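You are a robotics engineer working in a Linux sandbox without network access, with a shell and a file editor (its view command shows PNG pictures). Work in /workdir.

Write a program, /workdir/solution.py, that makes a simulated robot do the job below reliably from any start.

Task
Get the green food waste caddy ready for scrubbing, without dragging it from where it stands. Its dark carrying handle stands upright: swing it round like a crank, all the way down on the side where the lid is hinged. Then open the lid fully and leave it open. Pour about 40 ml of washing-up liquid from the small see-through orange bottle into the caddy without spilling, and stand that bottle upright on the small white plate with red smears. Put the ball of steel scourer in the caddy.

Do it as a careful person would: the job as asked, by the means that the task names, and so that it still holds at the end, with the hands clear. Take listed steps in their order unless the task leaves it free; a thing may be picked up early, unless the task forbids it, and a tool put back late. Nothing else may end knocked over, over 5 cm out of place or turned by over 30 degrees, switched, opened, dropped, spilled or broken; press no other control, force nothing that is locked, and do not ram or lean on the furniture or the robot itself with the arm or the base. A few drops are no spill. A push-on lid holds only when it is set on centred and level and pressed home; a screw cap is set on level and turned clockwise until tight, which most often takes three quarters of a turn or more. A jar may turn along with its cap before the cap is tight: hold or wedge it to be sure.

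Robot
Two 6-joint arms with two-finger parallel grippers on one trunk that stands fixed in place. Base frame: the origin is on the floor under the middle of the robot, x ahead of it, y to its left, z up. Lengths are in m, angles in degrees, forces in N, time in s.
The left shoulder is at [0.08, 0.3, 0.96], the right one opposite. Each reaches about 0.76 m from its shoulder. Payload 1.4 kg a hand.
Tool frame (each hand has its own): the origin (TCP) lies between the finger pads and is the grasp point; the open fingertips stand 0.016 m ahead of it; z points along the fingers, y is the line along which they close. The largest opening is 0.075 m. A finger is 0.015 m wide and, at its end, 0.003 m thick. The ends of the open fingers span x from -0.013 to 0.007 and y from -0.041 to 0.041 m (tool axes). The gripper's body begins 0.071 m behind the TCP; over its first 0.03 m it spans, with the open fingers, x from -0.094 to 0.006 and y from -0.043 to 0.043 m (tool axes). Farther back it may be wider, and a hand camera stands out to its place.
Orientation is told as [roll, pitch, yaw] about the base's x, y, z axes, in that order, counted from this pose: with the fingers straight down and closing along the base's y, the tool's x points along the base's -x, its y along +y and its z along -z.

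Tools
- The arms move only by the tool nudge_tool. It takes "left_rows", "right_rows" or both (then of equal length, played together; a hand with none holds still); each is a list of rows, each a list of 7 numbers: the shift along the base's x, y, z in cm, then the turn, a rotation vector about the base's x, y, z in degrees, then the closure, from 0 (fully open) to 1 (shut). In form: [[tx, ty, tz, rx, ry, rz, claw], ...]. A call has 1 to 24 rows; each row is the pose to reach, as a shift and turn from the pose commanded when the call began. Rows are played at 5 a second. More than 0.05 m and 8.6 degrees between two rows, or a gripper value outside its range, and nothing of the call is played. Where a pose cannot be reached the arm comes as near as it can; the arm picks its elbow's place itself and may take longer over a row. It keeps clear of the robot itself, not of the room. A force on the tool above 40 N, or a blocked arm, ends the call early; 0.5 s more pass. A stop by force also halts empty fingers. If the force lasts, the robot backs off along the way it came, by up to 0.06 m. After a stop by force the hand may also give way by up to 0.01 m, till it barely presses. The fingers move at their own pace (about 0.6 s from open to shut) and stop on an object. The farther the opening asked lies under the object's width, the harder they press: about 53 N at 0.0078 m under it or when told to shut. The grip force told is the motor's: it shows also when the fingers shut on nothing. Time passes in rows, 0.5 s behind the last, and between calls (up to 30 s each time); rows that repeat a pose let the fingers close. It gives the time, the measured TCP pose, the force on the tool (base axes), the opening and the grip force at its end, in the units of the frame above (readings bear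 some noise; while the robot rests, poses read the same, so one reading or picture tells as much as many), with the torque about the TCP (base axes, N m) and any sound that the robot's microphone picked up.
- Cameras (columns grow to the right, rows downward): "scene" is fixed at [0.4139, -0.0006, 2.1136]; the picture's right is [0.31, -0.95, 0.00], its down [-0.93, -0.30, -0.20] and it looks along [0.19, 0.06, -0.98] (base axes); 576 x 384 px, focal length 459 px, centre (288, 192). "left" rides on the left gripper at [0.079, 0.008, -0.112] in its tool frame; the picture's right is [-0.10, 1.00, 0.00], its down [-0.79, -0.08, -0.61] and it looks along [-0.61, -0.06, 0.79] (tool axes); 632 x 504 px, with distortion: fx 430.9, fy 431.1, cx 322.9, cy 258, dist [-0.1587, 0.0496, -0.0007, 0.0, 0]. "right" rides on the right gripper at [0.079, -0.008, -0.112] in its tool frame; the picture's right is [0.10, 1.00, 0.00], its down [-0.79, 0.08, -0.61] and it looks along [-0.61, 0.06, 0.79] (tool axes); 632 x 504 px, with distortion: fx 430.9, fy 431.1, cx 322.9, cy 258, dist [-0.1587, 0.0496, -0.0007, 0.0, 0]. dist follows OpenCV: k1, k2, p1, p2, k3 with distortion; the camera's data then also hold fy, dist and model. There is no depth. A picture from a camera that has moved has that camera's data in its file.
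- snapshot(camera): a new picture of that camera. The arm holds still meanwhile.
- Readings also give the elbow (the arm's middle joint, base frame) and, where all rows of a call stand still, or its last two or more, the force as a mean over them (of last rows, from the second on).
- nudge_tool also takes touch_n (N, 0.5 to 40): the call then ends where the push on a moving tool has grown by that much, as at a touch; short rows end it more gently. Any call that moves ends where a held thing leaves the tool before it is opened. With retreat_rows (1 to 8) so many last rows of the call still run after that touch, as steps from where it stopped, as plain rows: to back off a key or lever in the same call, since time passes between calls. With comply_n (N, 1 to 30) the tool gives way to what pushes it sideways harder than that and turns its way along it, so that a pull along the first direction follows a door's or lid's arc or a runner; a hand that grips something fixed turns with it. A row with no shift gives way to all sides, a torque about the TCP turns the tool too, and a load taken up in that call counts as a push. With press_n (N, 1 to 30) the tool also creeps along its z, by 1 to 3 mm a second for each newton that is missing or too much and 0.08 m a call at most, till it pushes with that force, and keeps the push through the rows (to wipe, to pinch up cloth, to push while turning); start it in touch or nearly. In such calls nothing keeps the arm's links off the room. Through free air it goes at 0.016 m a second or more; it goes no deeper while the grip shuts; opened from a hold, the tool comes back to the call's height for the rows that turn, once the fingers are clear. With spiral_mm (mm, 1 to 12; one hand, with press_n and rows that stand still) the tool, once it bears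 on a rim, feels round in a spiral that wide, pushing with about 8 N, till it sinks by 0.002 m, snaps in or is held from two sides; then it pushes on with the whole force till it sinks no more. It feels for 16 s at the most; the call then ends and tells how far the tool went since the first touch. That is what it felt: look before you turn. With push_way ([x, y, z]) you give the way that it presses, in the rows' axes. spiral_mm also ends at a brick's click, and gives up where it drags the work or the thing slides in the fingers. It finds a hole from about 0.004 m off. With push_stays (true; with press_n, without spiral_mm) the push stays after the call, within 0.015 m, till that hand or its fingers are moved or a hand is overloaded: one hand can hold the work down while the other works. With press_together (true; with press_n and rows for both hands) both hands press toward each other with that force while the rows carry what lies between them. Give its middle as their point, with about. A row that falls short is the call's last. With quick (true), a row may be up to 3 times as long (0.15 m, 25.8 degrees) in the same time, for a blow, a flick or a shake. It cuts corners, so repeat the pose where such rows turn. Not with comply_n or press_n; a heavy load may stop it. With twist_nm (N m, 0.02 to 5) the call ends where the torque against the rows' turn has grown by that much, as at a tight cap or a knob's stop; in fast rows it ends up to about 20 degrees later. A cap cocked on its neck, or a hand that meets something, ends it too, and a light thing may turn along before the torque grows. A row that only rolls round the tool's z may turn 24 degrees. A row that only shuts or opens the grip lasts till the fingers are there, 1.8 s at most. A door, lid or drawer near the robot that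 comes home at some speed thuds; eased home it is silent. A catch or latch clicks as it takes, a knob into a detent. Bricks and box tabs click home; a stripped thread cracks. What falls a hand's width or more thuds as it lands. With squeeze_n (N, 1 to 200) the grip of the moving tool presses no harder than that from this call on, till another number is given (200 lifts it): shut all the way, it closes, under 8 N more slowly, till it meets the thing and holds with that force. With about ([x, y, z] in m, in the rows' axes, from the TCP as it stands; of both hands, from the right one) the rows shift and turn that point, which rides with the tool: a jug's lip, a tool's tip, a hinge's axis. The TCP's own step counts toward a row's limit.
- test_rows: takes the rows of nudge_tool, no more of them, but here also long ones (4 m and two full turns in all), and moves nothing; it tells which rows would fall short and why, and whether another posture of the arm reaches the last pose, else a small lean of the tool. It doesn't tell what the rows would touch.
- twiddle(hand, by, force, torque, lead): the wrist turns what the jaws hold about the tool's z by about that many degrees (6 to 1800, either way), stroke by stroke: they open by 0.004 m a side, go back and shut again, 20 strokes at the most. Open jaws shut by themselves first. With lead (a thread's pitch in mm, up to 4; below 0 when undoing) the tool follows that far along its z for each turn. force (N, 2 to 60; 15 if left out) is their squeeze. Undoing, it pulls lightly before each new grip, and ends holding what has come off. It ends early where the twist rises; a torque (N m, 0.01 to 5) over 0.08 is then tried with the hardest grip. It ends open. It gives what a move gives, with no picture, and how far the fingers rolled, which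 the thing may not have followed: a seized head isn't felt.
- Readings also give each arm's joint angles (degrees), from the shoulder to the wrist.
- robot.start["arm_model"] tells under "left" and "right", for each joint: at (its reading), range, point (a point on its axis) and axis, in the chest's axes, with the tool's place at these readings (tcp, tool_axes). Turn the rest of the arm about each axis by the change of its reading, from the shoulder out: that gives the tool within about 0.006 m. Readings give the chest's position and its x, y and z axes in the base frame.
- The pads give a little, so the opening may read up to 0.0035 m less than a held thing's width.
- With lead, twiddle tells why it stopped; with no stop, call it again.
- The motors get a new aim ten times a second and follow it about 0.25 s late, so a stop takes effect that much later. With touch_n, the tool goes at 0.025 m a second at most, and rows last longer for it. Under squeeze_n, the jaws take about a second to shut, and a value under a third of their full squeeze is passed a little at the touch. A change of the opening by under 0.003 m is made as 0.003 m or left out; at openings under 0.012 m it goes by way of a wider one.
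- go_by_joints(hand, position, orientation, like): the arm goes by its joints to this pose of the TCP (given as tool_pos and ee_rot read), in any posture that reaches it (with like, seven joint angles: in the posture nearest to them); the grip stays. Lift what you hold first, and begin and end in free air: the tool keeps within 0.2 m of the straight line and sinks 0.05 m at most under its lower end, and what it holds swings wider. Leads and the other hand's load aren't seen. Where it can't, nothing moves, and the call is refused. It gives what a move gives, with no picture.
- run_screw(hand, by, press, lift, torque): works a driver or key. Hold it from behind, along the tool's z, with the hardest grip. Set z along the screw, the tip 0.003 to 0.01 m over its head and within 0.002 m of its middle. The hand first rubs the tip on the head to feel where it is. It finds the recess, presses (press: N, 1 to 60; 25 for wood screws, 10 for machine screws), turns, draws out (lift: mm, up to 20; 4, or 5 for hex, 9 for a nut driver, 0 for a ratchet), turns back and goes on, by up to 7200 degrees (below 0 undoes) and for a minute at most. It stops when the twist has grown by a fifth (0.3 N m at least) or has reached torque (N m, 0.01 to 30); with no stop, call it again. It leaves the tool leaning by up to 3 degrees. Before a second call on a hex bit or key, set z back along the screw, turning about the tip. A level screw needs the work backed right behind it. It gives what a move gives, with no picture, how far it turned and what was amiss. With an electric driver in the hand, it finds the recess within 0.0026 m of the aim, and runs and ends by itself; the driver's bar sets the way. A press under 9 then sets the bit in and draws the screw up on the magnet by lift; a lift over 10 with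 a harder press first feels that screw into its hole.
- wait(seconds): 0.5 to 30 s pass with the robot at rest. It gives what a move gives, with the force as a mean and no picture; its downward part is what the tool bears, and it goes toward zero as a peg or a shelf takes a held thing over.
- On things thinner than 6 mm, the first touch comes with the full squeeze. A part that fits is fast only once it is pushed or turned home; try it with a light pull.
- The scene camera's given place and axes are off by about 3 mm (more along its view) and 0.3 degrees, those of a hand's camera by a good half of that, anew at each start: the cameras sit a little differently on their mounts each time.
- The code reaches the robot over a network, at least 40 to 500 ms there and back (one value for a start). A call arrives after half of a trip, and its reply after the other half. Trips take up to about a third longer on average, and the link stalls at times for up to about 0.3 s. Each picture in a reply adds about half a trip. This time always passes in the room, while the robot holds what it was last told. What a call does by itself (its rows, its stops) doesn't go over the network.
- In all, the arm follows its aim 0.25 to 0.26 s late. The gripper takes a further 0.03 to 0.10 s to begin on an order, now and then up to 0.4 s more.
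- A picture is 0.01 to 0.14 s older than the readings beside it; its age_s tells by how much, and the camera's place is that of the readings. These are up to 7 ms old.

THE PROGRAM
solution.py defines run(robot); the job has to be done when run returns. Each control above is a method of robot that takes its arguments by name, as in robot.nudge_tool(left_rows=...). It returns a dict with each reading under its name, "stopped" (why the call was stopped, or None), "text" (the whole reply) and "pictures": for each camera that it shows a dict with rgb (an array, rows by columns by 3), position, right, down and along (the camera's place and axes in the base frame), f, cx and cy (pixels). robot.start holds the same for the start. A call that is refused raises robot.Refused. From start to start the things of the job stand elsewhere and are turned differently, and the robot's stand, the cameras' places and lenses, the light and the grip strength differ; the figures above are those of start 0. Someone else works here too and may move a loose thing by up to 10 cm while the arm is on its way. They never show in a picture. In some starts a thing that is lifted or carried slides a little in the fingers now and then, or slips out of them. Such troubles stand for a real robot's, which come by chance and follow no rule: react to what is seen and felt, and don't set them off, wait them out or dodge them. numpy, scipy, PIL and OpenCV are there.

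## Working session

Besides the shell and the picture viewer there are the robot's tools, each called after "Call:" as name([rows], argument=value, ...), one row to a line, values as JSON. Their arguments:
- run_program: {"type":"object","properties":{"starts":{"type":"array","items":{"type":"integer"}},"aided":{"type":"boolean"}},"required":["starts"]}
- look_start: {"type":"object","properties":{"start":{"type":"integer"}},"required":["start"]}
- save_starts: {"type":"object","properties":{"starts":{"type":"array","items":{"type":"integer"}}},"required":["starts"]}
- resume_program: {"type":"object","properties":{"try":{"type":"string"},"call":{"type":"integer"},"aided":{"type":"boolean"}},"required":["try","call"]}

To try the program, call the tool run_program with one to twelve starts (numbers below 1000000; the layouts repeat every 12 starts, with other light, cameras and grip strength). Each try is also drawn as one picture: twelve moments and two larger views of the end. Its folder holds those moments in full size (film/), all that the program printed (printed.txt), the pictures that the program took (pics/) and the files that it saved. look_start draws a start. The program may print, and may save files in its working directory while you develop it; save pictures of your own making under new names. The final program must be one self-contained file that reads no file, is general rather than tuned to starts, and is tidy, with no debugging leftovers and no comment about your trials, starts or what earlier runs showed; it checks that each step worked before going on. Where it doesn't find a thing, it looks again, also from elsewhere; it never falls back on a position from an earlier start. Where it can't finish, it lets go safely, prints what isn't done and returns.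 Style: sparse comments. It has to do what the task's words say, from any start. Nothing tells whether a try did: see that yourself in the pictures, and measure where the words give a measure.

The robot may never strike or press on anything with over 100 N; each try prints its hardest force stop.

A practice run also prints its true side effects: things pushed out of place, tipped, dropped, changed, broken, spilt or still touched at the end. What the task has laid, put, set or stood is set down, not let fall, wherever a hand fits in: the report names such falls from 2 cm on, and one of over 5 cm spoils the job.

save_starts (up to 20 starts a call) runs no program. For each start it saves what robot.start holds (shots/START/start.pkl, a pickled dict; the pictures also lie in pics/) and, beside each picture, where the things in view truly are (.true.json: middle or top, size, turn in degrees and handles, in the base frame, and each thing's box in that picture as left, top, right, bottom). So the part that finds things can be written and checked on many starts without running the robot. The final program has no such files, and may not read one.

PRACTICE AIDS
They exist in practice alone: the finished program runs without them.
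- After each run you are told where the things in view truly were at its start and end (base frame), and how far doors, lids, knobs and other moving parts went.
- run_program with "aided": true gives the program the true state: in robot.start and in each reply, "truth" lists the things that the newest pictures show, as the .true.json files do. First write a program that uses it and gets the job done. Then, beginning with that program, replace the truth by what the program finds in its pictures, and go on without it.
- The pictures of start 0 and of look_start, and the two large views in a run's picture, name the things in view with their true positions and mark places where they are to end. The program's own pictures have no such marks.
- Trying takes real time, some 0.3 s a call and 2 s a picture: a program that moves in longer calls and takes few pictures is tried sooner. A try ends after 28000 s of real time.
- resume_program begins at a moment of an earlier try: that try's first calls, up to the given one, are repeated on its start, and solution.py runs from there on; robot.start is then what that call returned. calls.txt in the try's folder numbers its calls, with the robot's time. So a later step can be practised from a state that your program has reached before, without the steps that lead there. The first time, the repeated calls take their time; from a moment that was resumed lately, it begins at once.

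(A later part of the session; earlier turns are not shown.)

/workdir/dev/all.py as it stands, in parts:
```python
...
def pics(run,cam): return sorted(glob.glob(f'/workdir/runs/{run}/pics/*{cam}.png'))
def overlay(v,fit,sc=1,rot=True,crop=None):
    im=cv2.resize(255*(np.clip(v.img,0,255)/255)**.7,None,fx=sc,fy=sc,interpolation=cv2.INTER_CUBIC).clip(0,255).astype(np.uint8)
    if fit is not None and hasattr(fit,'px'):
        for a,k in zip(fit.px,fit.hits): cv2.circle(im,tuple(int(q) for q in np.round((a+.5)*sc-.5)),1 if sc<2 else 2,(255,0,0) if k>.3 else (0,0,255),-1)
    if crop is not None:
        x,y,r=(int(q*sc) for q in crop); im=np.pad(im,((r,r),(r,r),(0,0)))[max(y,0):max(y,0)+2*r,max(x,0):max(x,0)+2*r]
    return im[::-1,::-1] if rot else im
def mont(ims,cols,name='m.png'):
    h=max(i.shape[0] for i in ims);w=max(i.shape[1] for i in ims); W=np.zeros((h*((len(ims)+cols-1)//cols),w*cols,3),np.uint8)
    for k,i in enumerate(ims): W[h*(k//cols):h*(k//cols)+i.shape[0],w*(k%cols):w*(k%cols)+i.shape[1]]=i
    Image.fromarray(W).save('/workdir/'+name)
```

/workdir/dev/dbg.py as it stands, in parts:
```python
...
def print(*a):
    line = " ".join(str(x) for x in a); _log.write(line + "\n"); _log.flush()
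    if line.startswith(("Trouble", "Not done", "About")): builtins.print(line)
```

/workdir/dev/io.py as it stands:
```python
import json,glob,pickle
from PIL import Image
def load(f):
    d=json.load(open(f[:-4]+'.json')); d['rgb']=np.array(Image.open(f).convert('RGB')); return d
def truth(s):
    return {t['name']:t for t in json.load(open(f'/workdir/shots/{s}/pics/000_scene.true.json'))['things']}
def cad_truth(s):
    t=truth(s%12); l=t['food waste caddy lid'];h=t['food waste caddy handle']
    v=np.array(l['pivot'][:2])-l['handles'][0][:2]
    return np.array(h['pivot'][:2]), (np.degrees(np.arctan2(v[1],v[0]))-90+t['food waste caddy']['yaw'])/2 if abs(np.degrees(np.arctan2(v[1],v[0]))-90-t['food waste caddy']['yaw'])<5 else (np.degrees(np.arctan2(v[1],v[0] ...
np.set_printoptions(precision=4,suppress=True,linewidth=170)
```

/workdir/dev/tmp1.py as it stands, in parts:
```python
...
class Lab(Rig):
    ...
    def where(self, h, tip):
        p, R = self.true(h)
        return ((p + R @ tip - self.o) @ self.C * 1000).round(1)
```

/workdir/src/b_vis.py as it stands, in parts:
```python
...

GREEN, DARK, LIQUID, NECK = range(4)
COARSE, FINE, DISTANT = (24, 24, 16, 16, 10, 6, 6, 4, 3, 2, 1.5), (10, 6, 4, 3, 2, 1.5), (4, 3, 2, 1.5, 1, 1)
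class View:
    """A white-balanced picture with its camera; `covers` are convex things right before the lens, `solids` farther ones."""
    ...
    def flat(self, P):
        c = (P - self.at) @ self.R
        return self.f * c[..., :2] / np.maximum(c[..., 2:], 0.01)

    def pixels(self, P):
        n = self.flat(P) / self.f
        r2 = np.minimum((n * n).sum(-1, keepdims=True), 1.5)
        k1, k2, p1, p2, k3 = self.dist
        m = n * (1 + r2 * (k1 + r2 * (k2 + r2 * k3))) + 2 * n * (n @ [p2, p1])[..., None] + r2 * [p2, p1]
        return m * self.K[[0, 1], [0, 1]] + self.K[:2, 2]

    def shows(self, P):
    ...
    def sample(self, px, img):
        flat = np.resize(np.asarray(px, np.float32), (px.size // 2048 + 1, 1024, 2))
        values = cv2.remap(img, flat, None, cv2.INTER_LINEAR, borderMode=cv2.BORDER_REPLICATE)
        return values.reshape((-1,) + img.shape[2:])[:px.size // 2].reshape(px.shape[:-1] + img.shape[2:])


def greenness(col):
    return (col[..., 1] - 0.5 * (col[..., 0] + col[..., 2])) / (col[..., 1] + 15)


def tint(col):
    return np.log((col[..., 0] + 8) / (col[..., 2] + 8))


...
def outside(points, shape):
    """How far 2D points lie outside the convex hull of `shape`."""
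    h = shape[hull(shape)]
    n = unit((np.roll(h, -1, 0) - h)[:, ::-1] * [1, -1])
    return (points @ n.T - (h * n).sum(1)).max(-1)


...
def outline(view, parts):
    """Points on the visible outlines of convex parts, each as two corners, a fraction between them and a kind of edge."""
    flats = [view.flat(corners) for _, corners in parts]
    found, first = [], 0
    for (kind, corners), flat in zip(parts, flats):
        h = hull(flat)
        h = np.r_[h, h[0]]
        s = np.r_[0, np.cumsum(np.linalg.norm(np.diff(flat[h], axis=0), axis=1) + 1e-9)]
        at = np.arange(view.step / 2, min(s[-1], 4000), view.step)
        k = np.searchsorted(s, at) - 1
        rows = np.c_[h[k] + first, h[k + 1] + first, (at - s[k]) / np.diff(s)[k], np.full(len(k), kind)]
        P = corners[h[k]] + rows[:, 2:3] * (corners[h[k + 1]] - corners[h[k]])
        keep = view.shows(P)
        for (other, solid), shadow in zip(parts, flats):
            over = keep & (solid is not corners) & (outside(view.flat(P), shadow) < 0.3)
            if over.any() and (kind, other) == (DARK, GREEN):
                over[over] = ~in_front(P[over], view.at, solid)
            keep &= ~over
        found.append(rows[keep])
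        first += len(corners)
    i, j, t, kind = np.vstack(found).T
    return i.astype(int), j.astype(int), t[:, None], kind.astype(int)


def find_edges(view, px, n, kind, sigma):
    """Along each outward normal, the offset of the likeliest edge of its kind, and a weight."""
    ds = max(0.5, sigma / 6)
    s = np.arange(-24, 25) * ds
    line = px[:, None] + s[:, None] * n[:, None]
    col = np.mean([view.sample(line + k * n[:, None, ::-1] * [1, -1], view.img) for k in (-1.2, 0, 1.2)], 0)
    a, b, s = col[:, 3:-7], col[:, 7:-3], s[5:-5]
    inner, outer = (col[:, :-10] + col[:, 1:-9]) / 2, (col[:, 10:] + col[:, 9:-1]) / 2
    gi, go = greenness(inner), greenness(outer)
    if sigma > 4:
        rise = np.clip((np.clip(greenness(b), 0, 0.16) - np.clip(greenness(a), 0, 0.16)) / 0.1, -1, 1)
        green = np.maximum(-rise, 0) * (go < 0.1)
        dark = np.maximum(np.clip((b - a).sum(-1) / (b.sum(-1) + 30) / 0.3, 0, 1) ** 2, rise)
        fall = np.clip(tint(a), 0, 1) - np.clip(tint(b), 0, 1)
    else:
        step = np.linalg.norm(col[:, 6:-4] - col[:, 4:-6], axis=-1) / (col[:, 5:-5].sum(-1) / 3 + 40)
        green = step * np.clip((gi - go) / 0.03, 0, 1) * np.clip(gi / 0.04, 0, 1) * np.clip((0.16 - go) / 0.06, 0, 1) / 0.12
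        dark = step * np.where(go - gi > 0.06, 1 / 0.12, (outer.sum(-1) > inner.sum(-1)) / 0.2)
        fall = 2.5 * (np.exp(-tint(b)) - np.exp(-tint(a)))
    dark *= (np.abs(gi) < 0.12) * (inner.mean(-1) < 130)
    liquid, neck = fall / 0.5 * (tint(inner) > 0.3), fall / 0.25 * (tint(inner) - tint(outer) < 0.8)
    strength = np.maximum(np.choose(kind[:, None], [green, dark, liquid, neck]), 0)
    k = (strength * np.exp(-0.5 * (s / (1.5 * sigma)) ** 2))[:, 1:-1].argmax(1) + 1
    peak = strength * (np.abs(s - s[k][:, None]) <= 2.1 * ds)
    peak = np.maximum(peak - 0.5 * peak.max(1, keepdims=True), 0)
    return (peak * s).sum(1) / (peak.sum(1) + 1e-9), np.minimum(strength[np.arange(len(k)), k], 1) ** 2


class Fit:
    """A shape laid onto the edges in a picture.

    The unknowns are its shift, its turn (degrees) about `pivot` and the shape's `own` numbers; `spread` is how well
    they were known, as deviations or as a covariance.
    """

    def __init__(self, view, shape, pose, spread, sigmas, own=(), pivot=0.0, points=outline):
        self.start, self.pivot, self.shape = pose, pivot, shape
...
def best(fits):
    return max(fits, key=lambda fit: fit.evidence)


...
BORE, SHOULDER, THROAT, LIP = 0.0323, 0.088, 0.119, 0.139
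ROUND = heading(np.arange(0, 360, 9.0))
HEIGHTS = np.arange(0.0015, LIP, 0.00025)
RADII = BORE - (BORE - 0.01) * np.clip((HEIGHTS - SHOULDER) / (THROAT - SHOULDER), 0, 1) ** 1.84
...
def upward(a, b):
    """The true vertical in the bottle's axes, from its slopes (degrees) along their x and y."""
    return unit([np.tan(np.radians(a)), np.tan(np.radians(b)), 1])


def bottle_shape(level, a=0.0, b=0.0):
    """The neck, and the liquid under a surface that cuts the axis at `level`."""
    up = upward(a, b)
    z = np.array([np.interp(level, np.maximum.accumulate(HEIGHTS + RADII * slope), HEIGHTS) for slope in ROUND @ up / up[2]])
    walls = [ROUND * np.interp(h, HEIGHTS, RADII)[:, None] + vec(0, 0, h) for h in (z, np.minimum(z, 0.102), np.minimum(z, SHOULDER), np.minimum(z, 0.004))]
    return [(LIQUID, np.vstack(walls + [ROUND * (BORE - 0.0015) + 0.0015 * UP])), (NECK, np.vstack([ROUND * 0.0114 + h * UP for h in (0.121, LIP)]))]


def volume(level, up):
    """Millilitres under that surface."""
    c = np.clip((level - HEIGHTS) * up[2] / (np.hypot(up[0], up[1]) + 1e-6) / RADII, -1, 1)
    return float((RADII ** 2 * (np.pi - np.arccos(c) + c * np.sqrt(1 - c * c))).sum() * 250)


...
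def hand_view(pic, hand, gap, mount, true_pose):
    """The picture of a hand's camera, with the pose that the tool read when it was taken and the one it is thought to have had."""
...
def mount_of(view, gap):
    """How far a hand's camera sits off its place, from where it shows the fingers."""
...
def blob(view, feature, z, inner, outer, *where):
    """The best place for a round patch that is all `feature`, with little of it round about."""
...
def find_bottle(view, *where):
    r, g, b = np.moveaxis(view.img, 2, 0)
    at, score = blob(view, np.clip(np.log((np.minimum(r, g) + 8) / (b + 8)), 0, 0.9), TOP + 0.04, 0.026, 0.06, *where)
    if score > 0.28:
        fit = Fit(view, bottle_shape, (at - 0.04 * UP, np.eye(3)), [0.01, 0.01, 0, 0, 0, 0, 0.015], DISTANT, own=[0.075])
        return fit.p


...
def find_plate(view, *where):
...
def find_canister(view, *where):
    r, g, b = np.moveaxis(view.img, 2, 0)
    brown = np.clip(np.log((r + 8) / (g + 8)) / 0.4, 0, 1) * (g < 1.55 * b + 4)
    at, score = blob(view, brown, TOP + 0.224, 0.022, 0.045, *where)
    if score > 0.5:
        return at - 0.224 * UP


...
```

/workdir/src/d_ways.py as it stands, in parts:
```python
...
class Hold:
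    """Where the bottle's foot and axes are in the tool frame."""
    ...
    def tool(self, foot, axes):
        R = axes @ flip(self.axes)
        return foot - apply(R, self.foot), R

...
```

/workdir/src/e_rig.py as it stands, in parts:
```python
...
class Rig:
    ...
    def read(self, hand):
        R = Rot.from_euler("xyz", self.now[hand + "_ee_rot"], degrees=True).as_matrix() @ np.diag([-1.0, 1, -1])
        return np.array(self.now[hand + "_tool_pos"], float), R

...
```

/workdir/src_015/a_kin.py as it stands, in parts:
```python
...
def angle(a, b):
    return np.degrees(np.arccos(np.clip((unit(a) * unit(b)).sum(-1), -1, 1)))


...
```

View /workdir/m.png

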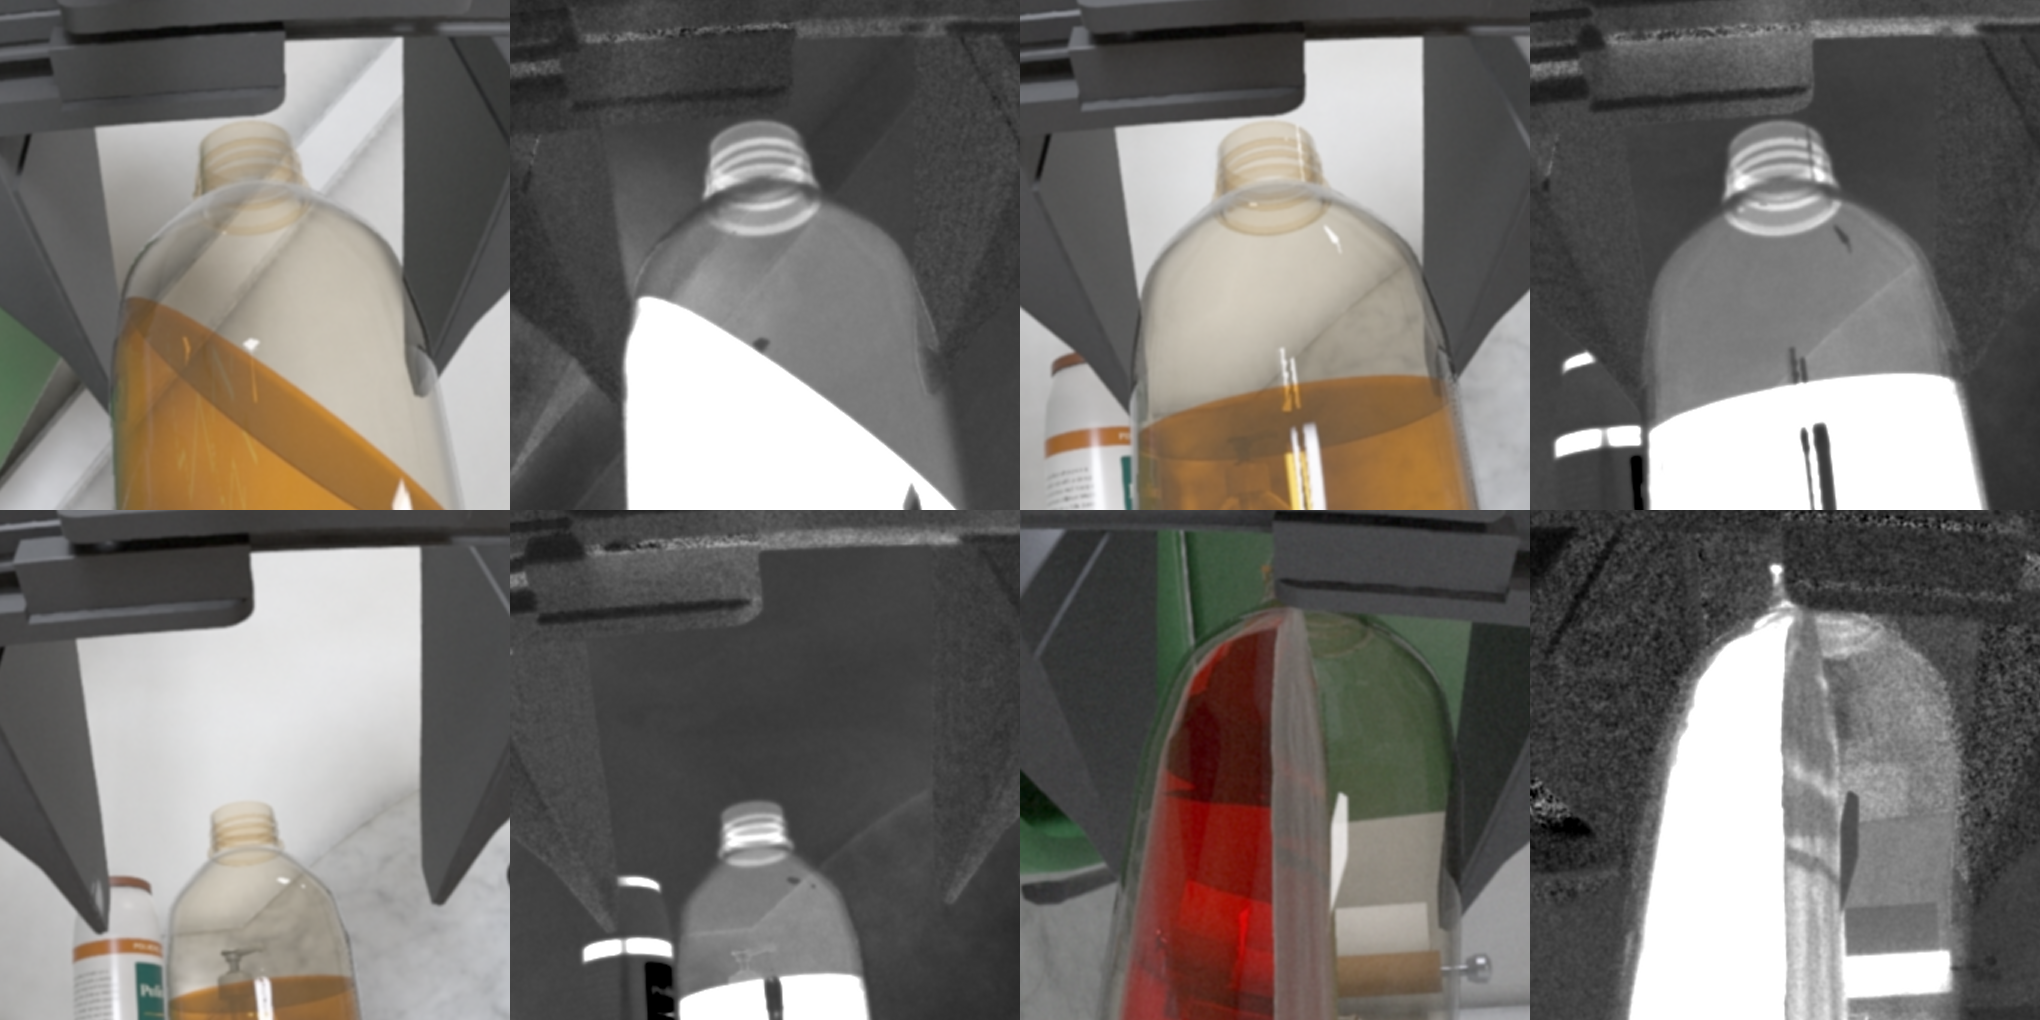

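```bash
cd /workdir && python3 - <<'EOF'
def sub(f, a, b, n=1):
    s=open(f).read(); assert s.count(a)>=1, (f,a); open(f,'w').write(s.replace(a,b) if n==0 else s.replace(a,b,n))
f='src/b_vis.py'
sub(f,'GREEN, DARK, LIQUID, NECK = range(4)','GREEN, DARK, CLEAR, LIQUID, SURFACE = range(5)')
sub(f,'''            over = keep & (solid is not corners) & (outside(view.flat(P), shadow) < 0.3)
''','''            over = keep & (solid is not corners and kind < LIQUID) & (outside(view.flat(P), shadow) < 0.3)
''')
a=open(f).read()
i=a.index('def find_edges'); j=a.index('class Fit:')
a=a[:i]+'''def find_edges(view, px, n, kind, sigma):
    """Along each outward normal, the offset of the likeliest edge of its kind, and a weight."""
    ds = max(0.5, sigma / 6)
    s = np.arange(-24, 25) * ds
    line = px[:, None] + s[:, None] * n[:, None]
    col = np.mean([view.sample(line + k * n[:, None, ::-1] * [1, -1], view.img) for k in (-1.2, 0, 1.2)], 0)
    a, b, s = col[:, 3:-7], col[:, 7:-3], s[5:-5]
    inner, outer = (col[:, :-10] + col[:, 1:-9]) / 2, (col[:, 10:] + col[:, 9:-1]) / 2
    gi, go, lighter = greenness(inner), greenness(outer), (b - a).sum(-1) / (b.sum(-1) + 30)
    if sigma > 4:
        rise = np.clip((np.clip(greenness(b), 0, 0.16) - np.clip(greenness(a), 0, 0.16)) / 0.1, -1, 1)
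        green = np.maximum(-rise, 0) * (go < 0.1)
        dark = np.maximum(np.clip(lighter / 0.3, 0, 1) ** 2, rise)
        clear = (np.clip(tint(a), -0.1, 0.2) - np.clip(tint(b), -0.1, 0.2)) / 0.14
        fall = np.clip(tint(a), 0, 1) - np.clip(tint(b), 0, 1)
    else:
        step = np.linalg.norm(col[:, 6:-4] - col[:, 4:-6], axis=-1) / (col[:, 5:-5].sum(-1) / 3 + 40)
        green = step * np.clip((gi - go) / 0.03, 0, 1) * np.clip(gi / 0.04, 0, 1) * np.clip((0.16 - go) / 0.06, 0, 1) / 0.12
        dark = step * np.where(go - gi > 0.06, 1 / 0.12, (outer.sum(-1) > inner.sum(-1)) / 0.2)
        clear = step * np.clip((np.maximum.accumulate(tint(inner), 1) - tint(outer)) / 0.06, 0, 1) / 0.06
        fall = 2.5 * (np.exp(-tint(b)) - np.exp(-tint(a)))
    dark *= (np.abs(gi) < 0.12) * (inner.mean(-1) < 130)
    clear *= np.clip((0.17 - tint(outer)) / 0.06, 0, 1) * (tint(inner) < 0.6) * (lighter > 0)
    liquid = fall / 0.5 * (tint(inner) > 0.3)
    surface = np.minimum(lighter / 0.07, 1.2) * (tint(outer) > 0.6) * (lighter < 0.25)
    strength = np.maximum(np.choose(kind[:, None], [green, dark, clear, liquid, surface]), 0)
    k = (strength * np.exp(-0.5 * (s / (1.5 * sigma)) ** 2))[:, 1:-1].argmax(1) + 1
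    peak = strength * (np.abs(s - s[k][:, None]) <= 2.1 * ds)
    peak = np.maximum(peak - 0.5 * peak.max(1, keepdims=True), 0)
    return (peak * s).sum(1) / (peak.sum(1) + 1e-9), np.minimum(strength[np.arange(len(k)), k], 1) ** 2


'''+a[j:]
i=a.index('def bottle_shape'); j=a.index('def volume')
a=a[:i]+'''def rings(profile):
    return np.vstack([ROUND * r + z * UP for r, z in profile])


SHELL = [rings([(0.0338, 0.05), (0.0338, 0.088), (0.0325, 0.095), (0.029, 0.102), (0.024, 0.109), (0.017, 0.116)]),
         rings([(0.0118, 0.121), (0.0112, LIP)])]


def bottle_shape(level, a=0.0, b=0.0):
    """The liquid under a surface that cuts the axis at `level`, that surface, and the clear shoulder and neck."""
    up = upward(a, b)
    z = np.array([np.interp(level, np.maximum.accumulate(HEIGHTS + RADII * slope), HEIGHTS) for slope in ROUND @ up / up[2]])
    walls = [ROUND * np.interp(h, HEIGHTS, RADII)[:, None] + vec(0, 0, h) for h in (z, np.minimum(z, 0.102), np.minimum(z, SHOULDER), np.minimum(z, 0.004))]
    return [(LIQUID, np.vstack(walls + [ROUND * (BORE - 0.0015) + 0.0015 * UP])), (SURFACE, walls[0])] + [(CLEAR, part) for part in SHELL]


'''+a[j:]
a=a.replace('''        keep = view.shows(P)
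        for (other''','''        keep = view.shows(P)
        if kind == SURFACE:
            keep &= outside(view.flat(P), flats[0]) < -6
        for (other''')
open(f,'w').write(a)
EOF
cat > dev/g1.py <<'EOF'
exec(open('/workdir/dev/all.py').read())
np.set_printoptions(precision=1,suppress=True,linewidth=200)
def hv(f,hand,gap,mount): return hand_view(load(f),hand,gap,mount,lambda *p:p)
def gfit(v,hold,sig=COARSE,levels=(0.055,0.08)):
    p,R=v.tool; up=UP@R@hold.axes; sl=np.degrees(np.arctan(up[:2]/up[2]))
    fit=best(Fit(v,bottle_shape,(p+R@hold.foot,R@hold.axes),[.005]*3+[4,4,4,.02,4,4],sig,[l,*sl],p) for l in levels)
    return fit,Hold((fit.p-p)@R,R.T@fit.R)
def mk(h,d): R=aim([0,d,0]); return Hold(-h*UP@R,R.T)
SETS=[('020_start48','left',['108','117','121','133','139'],mk(.084,18)),('020_start49','right',['095'],mk(.066,20)),('015_start11','right',None,mk(.066,20))]
if __name__=='__main__':
  ims=[]
  for run,hand,ids,hold in SETS:
    fs=pics(run,hand); mount=mount_of(hv(fs[0],hand,.0749,0),.0749)
    if ids is None: ids=[f.split('/')[-1][:3] for f in fs[-11:]]; ids=[ids[k] for k in (0,1,3,5,7,9,10)]
    for i in ids:
        v=hv(f'/workdir/runs/{run}/pics/{i}_{hand}.png',hand,.0664,mount)
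        fit,h=gfit(v,hold); up=upward(*fit.own[1:])
        print(run,i,'sup %.2f'%fit.support,[('%.2f/%d'%(fit.hits[fit.kind==k].mean(),(fit.kind==k).sum()) if (fit.kind==k).any() else '-') for k in (CLEAR,LIQUID,SURFACE)],'tcp in bottle',-1e3*h.foot@h.axes,'axis',np.degrees(h.axes[1:,2]),'ml %.1f tilt %.1f lean %.1f'%(volume(fit.own[0],up),angle(up,UP),angle(up,UP)-angle(fit.R[:,2],UP)))
        ims.append(overlay(v,fit,1,True,(330,252,250)))
  mont(ims[:8],4)
EOF
python3 dev/g1.py
```

```text
020_start48 108 sup 0.63 ['0.60/67', '0.54/134', '0.95/46'] tcp in bottle [-0.5 -0.6 84. ] axis [ -0.1 -18.3] ml 285.2 tilt 41.7 lean -2.5
020_start48 117 sup 0.70 ['0.57/73', '0.73/121', '0.82/54'] tcp in bottle [-0.4 -0.3 85.2] axis [ -0.4 -17.5] ml 224.1 tilt 41.0 lean -3.0
020_start48 121 sup 0.69 ['0.64/69', '0.66/121', '0.86/41'] tcp in bottle [-1.2 -0.3 84.6] axis [ -0.1 -17.2] ml 220.4 tilt 3.9 lean 2.1
020_start48 133 sup 0.25 ['0.03/85', '0.43/113', '0.24/43'] tcp in bottle [-1.2  8.5 84. ] axis [  1.4 -18.8] ml 174.8 tilt 4.2 lean -2.9
020_start48 139 sup 0.01 ['0.02/68', '0.00/122', '0.00/46'] tcp in bottle [-0.4  0.4 84.5] axis [ -0.  -17.7] ml 256.3 tilt 39.6 lean -0.0
020_start49 095 sup 0.64 ['0.64/17', '0.56/130', '0.95/37'] tcp in bottle [-1.  -0.6 65. ] axis [ -0.7 -20.3] ml 235.1 tilt 2.3 lean -0.9
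015_start11 097 sup 0.72 ['0.88/12', '0.64/125', '0.94/38'] tcp in bottle [ 0.4  0.5 63.9] axis [  0.8 -19.1] ml 230.4 tilt 2.9 lean -2.8
015_start11 104 sup 0.55 ['0.76/15', '0.57/142', '0.43/49'] tcp in bottle [ 0.5 -0.  63.9] axis [ -0.4 -18.9] ml 232.4 tilt 45.9 lean -1.7
015_start11 114 sup 0.59 ['0.70/16', '0.58/140', '-'] tcp in bottle [ 0.4  0.  63.8] axis [ -0.5 -19.6] ml 232.8 tilt 48.3 lean -0.4
015_start11 122 sup 0.59 ['0.63/18', '0.59/139', '0.57/21'] tcp in bottle [ 0.4 -0.  63.9] axis [ -0.4 -19.3] ml 226.6 tilt 47.9 lean -1.1
015_start11 131 sup 0.61 ['0.60/19', '0.60/138', '0.62/19'] tcp in bottle [ 0.5 -0.  63.9] axis [ -0.4 -19. ] ml 219.4 tilt 47.7 lean -1.1
015_start11 140 sup 0.61 ['0.52/22', '0.63/135', '-'] tcp in bottle [ 0.5 -0.1 63.8] axis [ -0.5 -19.2] ml 208.0 tilt 48.1 lean -1.0
015_start11 146 sup 0.79 ['0.93/12', '0.76/126', '0.85/37'] tcp in bottle [ 0.7  0.1 64. ] axis [  0.1 -18.7] ml 202.0 tilt 1.4 lean -1.7
```

View /workdir/m.png

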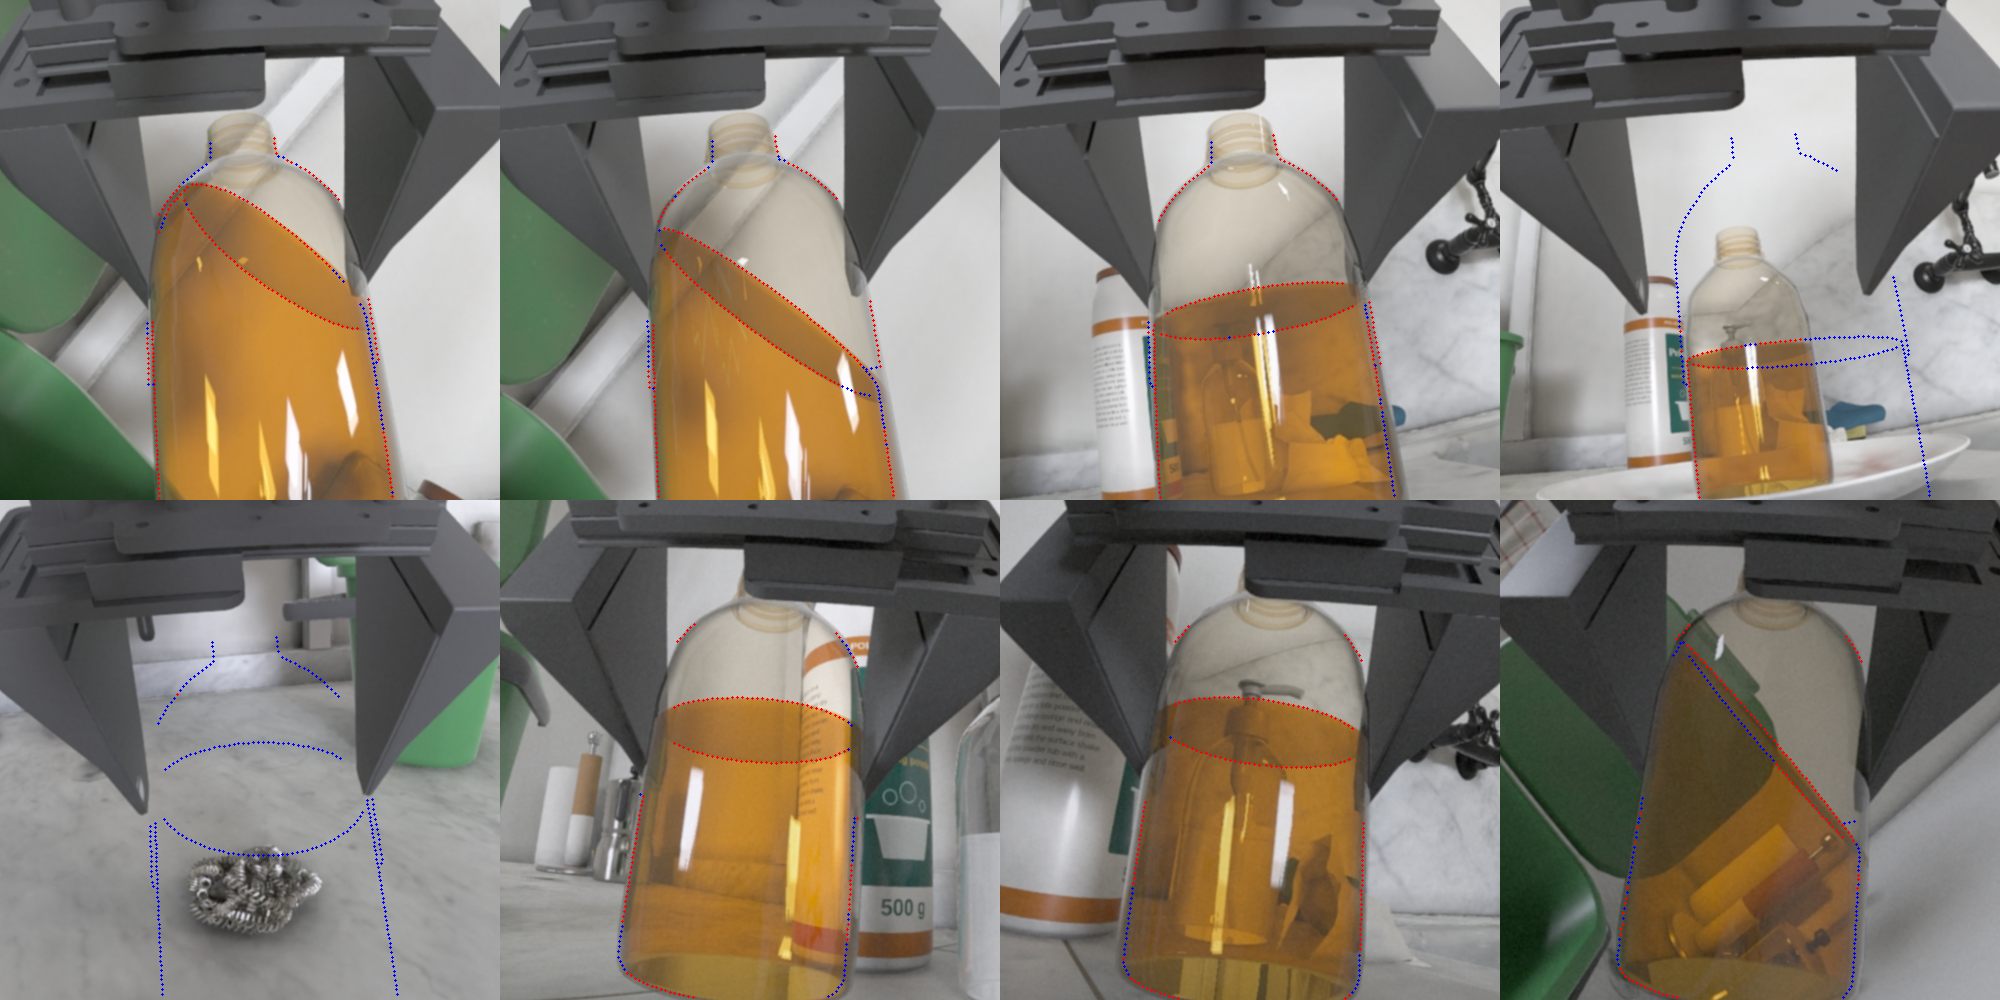

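```bash
cd /workdir && cat > t.py <<'EOF'
exec(open('dev/g1.py').read())
from scipy.optimize import minimize
# pictures with the bottle standing, with true place
data=[]
for run,hand,ids,at in (('020_start48','left',['083','089','097'],(.638,-.152)),('020_start49','right',[f.split('/')[-1][:3] for f in pics('020_start49','right')[-12:-9]],(.65,-.192)),('015_start11','right',[f.split('/')[-1][:3] for f in pics('015_start11','right')[-14:-11]],(.587,-.231)),('020_start54','right',['082'],(.814,-.249))):
    fs=pics(run,hand); mount=mount_of(hv(fs[0],hand,.0749,0),.0749)
    for i in ids:
        v=hv(f'runs/{run}/pics/{i}_{hand}.png',hand,.0749,mount)
        fit=best(Fit(v,bottle_shape,(np.array([*at,TOP]),np.eye(3)),[.01]*3+[3,3,3,.02],(36,)+COARSE,[l],v.tool[0]) for l in (.07,.09))
        print(run,i,'%.2f'%fit.support,[('%.2f/%d'%(fit.hits[fit.kind==k].mean(),(fit.kind==k).sum()) if (fit.kind==k).any() else '-') for k in (CLEAR,LIQUID,SURFACE)],fit.own*1e3)
        data.append((v,fit))
mont([overlay(v,f,2,True,(*v.pixels(f.p+.07*UP),190)) for v,f in [data[k] for k in (0,3,6,7,9,1)]],3)
EOF
python3 t.py
```

```text
020_start48 108 sup 0.63 ['0.60/67', '0.54/134', '0.95/46'] tcp in bottle [-0.5 -0.6 84. ] axis [ -0.1 -18.3] ml 285.2 tilt 41.7 lean -2.5
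020_start48 117 sup 0.70 ['0.57/73', '0.73/121', '0.82/54'] tcp in bottle [-0.4 -0.3 85.2] axis [ -0.4 -17.5] ml 224.1 tilt 41.0 lean -3.0
020_start48 121 sup 0.69 ['0.64/69', '0.66/121', '0.86/41'] tcp in bottle [-1.2 -0.3 84.6] axis [ -0.1 -17.2] ml 220.4 tilt 3.9 lean 2.1
020_start48 133 sup 0.25 ['0.03/85', '0.43/113', '0.24/43'] tcp in bottle [-1.2  8.5 84. ] axis [  1.4 -18.8] ml 174.8 tilt 4.2 lean -2.9
020_start48 139 sup 0.01 ['0.02/68', '0.00/122', '0.00/46'] tcp in bottle [-0.4  0.4 84.5] axis [ -0.  -17.7] ml 256.3 tilt 39.6 lean -0.0
020_start49 095 sup 0.64 ['0.64/17', '0.56/130', '0.95/37'] tcp in bottle [-1.  -0.6 65. ] axis [ -0.7 -20.3] ml 235.1 tilt 2.3 lean -0.9
015_start11 097 sup 0.72 ['0.88/12', '0.64/125', '0.94/38'] tcp in bottle [ 0.4  0.5 63.9] axis [  0.8 -19.1] ml 230.4 tilt 2.9 lean -2.8
015_start11 104 sup 0.55 ['0.76/15', '0.57/142', '0.43/49'] tcp in bottle [ 0.5 -0.  63.9] axis [ -0.4 -18.9] ml 232.4 tilt 45.9 lean -1.7
015_start11 114 sup 0.59 ['0.70/16', '0.58/140', '-'] tcp in bottle [ 0.4  0.  63.8] axis [ -0.5 -19.6] ml 232.8 tilt 48.3 lean -0.4
015_start11 122 sup 0.59 ['0.63/18', '0.59/139', '0.57/21'] tcp in bottle [ 0.4 -0.  63.9] axis [ -0.4 -19.3] ml 226.6 tilt 47.9 lean -1.1
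015_start11 131 sup 0.61 ['0.60/19', '0.60/138', '0.62/19'] tcp in bottle [ 0.5 -0.  63.9] axis [ -0.4 -19. ] ml 219.4 tilt 47.7 lean -1.1
015_start11 140 sup 0.61 ['0.52/22', '0.63/135', '-'] tcp in bottle [ 0.5 -0.1 63.8] axis [ -0.5 -19.2] ml 208.0 tilt 48.1 lean -1.0
015_start11 146 sup 0.79 ['0.93/12', '0.76/126', '0.85/37'] tcp in bottle [ 0.7  0.1 64. ] axis [  0.1 -18.7] ml 202.0 tilt 1.4 lean -1.7
020_start48 083 0.73 ['0.70/101', '0.70/113', '0.96/29'] [89.]
020_start48 089 0.66 ['0.58/108', '0.68/140', '0.84/34'] [87.1]
020_start48 097 0.57 ['0.49/82', '0.54/141', '0.81/40'] [88.6]
020_start49 076 0.84 ['0.73/81', '0.91/113', '0.87/22'] [73.3]
020_start49 081 0.77 ['0.60/93', '0.85/136', '0.96/27'] [73.3]
020_start49 087 0.70 ['0.48/90', '0.78/168', '0.86/34'] [73.1]
015_start11 076 0.83 ['0.72/80', '0.89/112', '0.90/22'] [72.2]
015_start11 081 0.79 ['0.73/92', '0.81/136', '0.91/28'] [72.1]
015_start11 087 0.74 ['0.72/85', '0.73/167', '0.86/34'] [71.9]
020_start54 082 0.60 ['0.52/92', '0.66/107', '0.65/18'] [81.3]
```

View /workdir/m.png

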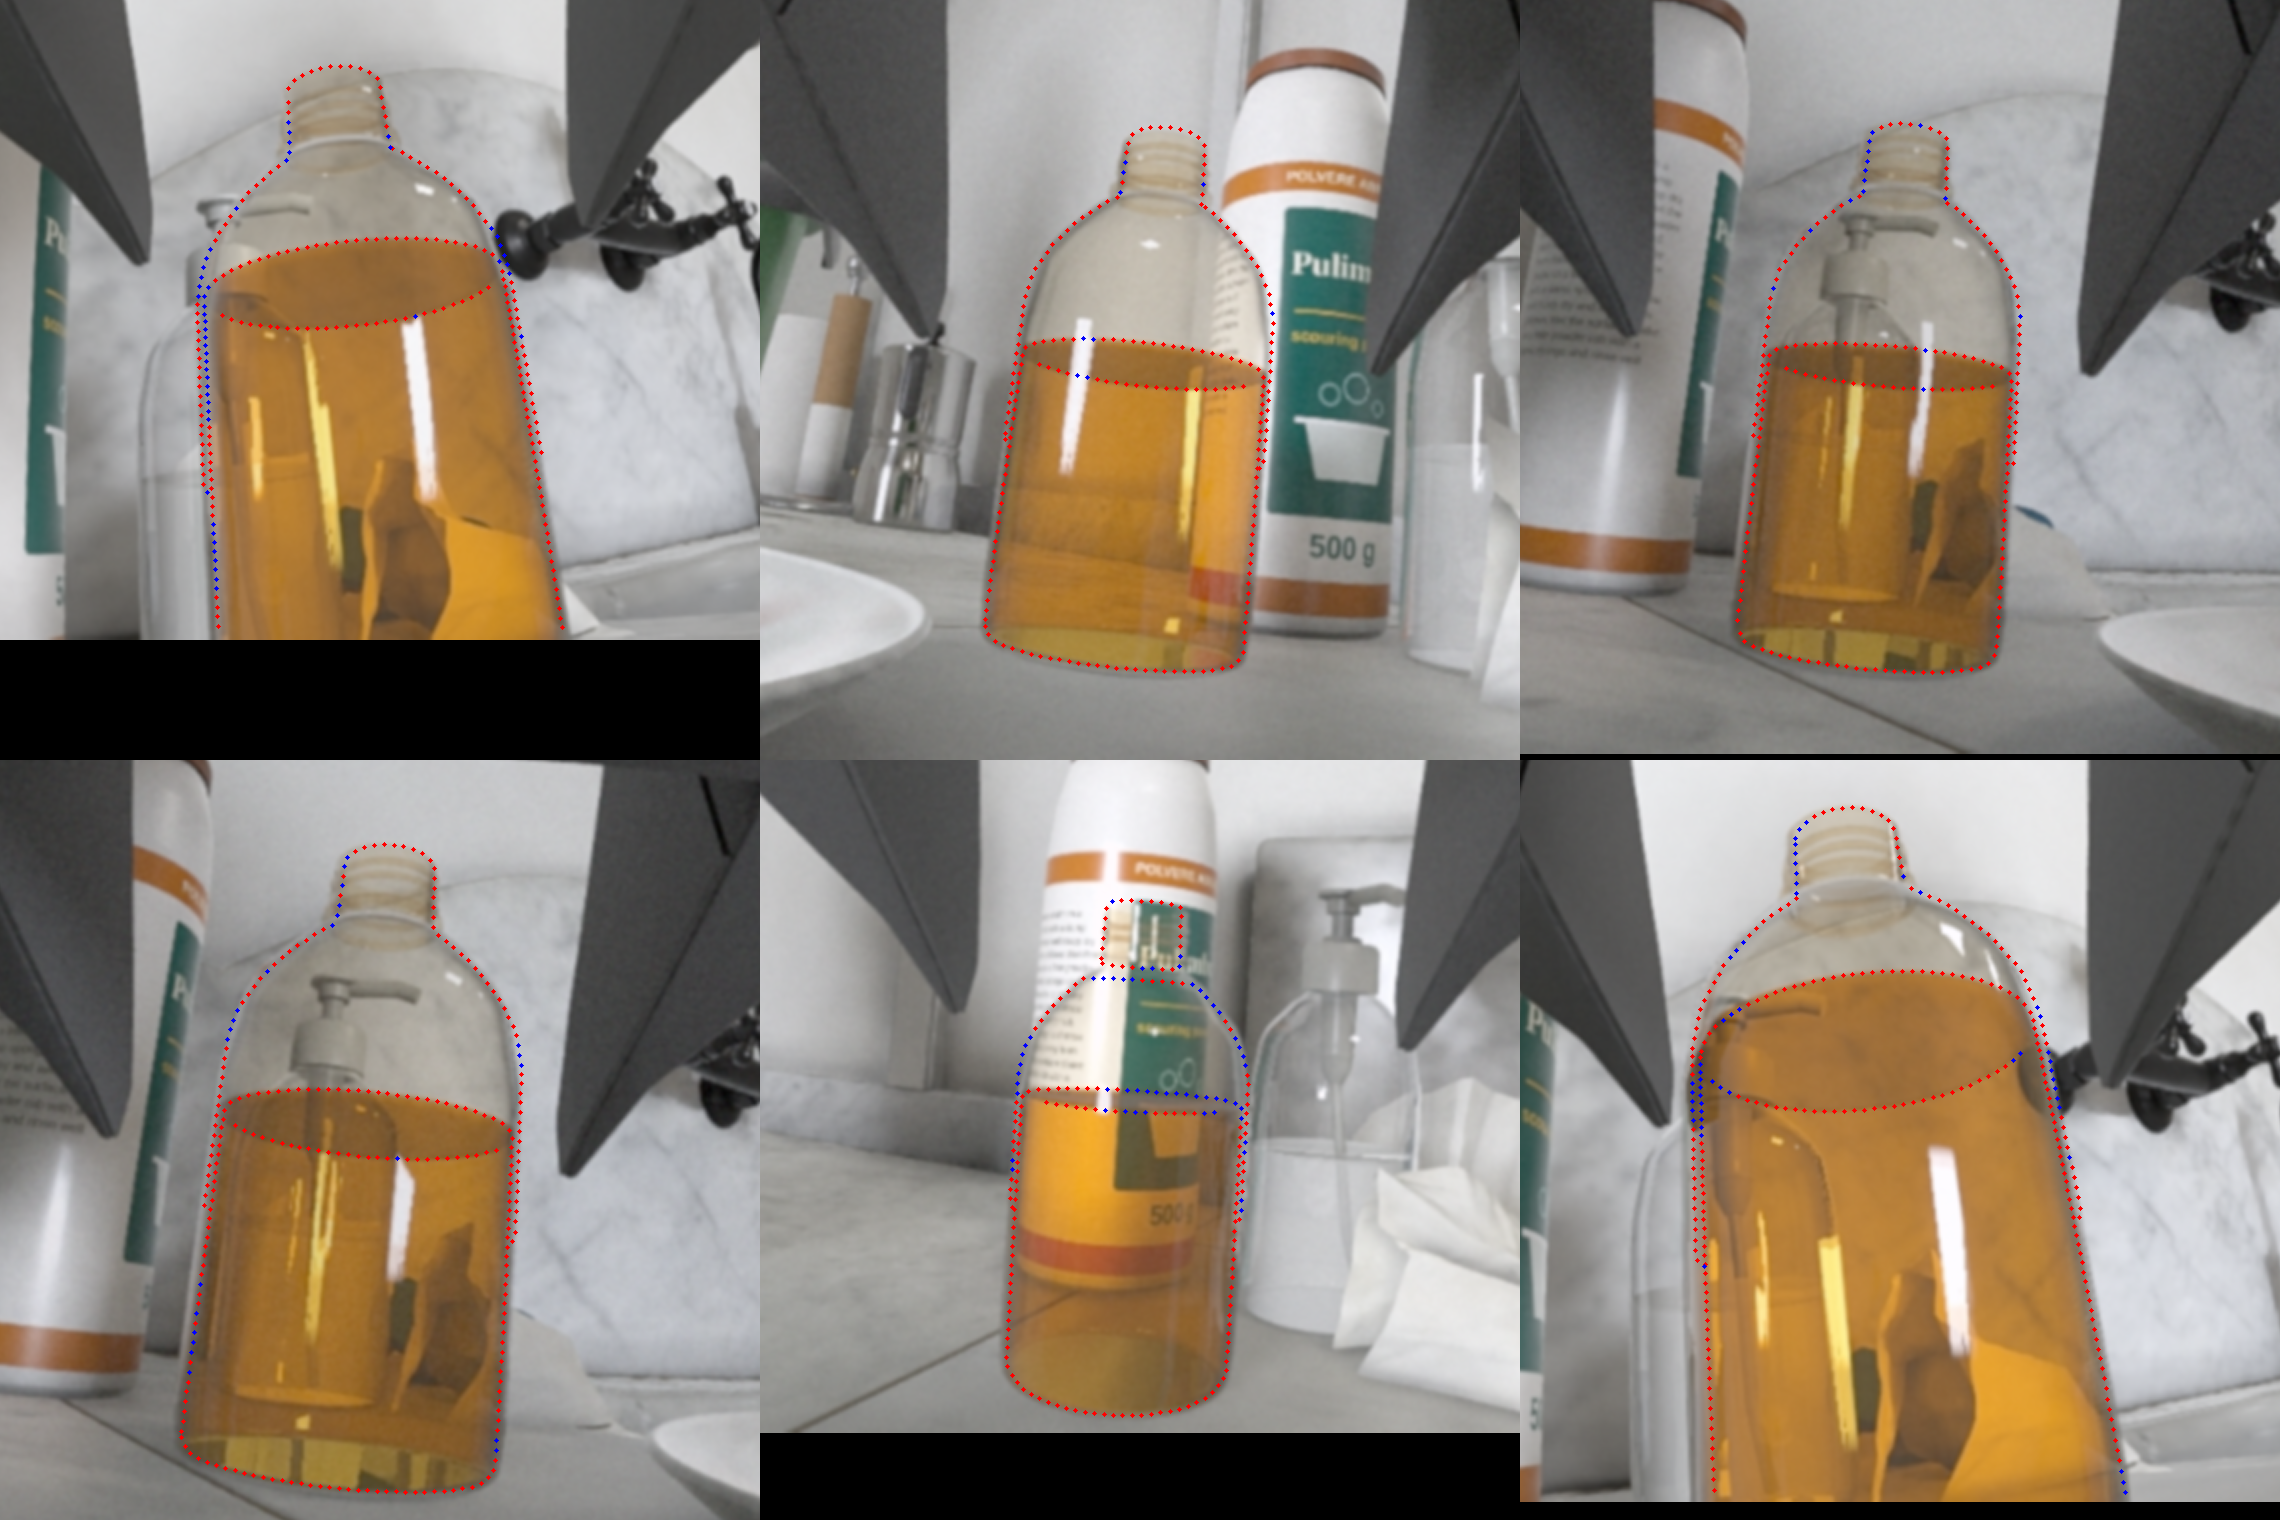

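```bash
cd /workdir && python3 - <<'EOF'
def sub(f, a, b, n=1):
    s=open(f).read(); assert s.count(a)>=1, (f,a); open(f,'w').write(s.replace(a,b) if n==0 else s.replace(a,b,n))
f='src/b_vis.py'
sub(f,'''SHELL = [rings([(0.0338, 0.05), (0.0338, 0.088), (0.0325, 0.095), (0.029, 0.102), (0.024, 0.109), (0.017, 0.116)]),
         rings([(0.0118, 0.121), (0.0112, LIP)])]''','''SHELL = [rings([(0.0337, 0.05), (0.0336, 0.088), (0.0322, 0.095), (0.0289, 0.102), (0.0238, 0.109), (0.0168, 0.116), (0.012, 0.12)]),
         rings([(0.0132, 0.119), (0.0123, 0.135), (0.0112, LIP)])]''')
sub(f,'''    at, score = blob(view, np.clip(np.log((np.minimum(r, g) + 8) / (b + 8)), 0, 0.9), TOP + 0.04, 0.026, 0.06, *where)
''','''    orange, red = np.log((np.minimum(r, g) + 8) / (b + 8)), 1.6 * (np.log((r + 8) / (np.maximum(g, b) + 8)) - 0.45)
    at, score = blob(view, np.clip(np.maximum(orange, red), 0, 0.9), TOP + 0.04, 0.026, 0.06, *where)
''')
EOF
cat > t.py <<'EOF'
exec(open('dev/g1.py').read().split("if __name__")[0])
ims=[]
v=View(load('runs/020_start49/pics/153_scene.png'))
for P in ([.651,-.197,.95],[.774,-.143,1.124],[.46,-.23,.91]):
    px=v.pixels(np.array(P)).round().astype(int); print(v.img[px[1]-9:px[1]+10:6,px[0]-9:px[0]+10:6].reshape(-1,3).round().tolist())
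print(find_bottle(v)*1e3,find_canister(v)*1e3,find_plate(v)*1e3)
fs=pics('020_start49','right'); mount=mount_of(hv(fs[0],'right',.0749,0),.0749)
for i in ('150','113','144'):
    v=hv(f'runs/020_start49/pics/{i}_right.png','right',0,mount); print(find_bottle(v))
    fit=best(Fit(v,bottle_shape,(np.array([.644,-.2,TOP]),np.eye(3)),[.01]*3+[3,3,3,.02],(36,)+COARSE,[l],v.tool[0]) for l in (.07,.09))
    print(i,'%.2f'%fit.support,[('%.2f/%d'%(fit.hits[fit.kind==k].mean(),(fit.kind==k).sum()) if (fit.kind==k).any() else '-') for k in (CLEAR,LIQUID,SURFACE)],fit.own*1e3,fit.x[:3]*1e3)
    ims.append(overlay(v,fit,3,True,(*v.pixels(fit.p+.07*UP),100)))
mont(ims,3)
EOF
python3 t.py
```

```text
[[124.0, 70.0, 67.0], [119.0, 41.0, 39.0], [121.0, 42.0, 40.0], [113.0, 63.0, 59.0], [124.0, 40.0, 38.0], [116.0, 44.0, 40.0], [124.0, 53.0, 49.0], [130.0, 49.0, 48.0], [122.0, 33.0, 30.0], [111.0, 27.0, 23.0], [124.0, 22.0, 20.0], [131.0, 63.0, 62.0], [125.0, 50.0, 48.0], [112.0, 40.0, 36.0], [110.0, 30.0, 27.0], [132.0, 72.0, 73.0]]
[[131.0, 87.0, 71.0], [132.0, 86.0, 69.0], [130.0, 83.0, 67.0], [129.0, 83.0, 67.0], [131.0, 86.0, 70.0], [134.0, 87.0, 71.0], [131.0, 85.0, 68.0], [132.0, 85.0, 69.0], [131.0, 86.0, 69.0], [133.0, 86.0, 70.0], [133.0, 85.0, 68.0], [133.0, 86.0, 69.0], [125.0, 80.0, 64.0], [133.0, 86.0, 70.0], [132.0, 86.0, 69.0], [134.0, 88.0, 73.0]]
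[[170.0, 124.0, 115.0], [228.0, 223.0, 226.0], [227.0, 222.0, 224.0], [179.0, 142.0, 136.0], [209.0, 190.0, 189.0], [220.0, 207.0, 208.0], [225.0, 217.0, 220.0], [218.0, 204.0, 204.0], [224.0, 215.0, 217.0], [223.0, 213.0, 215.0], [235.0, 234.0, 240.0], [227.0, 221.0, 224.0], [180.0, 144.0, 138.0], [224.0, 206.0, 207.0], [238.0, 235.0, 239.0], [229.0, 222.0, 224.0]]
[ 649.6 -198.1  900. ] [ 773.6 -143.3  900. ] [ 471.8 -231.   900. ]
[ 0.6 -0.2  0.9]
150 0.54 ['0.40/13', '0.59/37', '0.55/6'] [73.] [-1.8  3.7 -0.5]
[ 0.6 -0.2  0.9]
113 0.54 ['0.43/13', '0.58/38', '0.49/6'] [72.7] [-1.8  3.1 -0.1]
[ 0.6 -0.2  0.9]
144 0.60 ['0.61/33', '0.62/36', '0.52/8'] [49.] [-1.4  0.6 -1.1]
```

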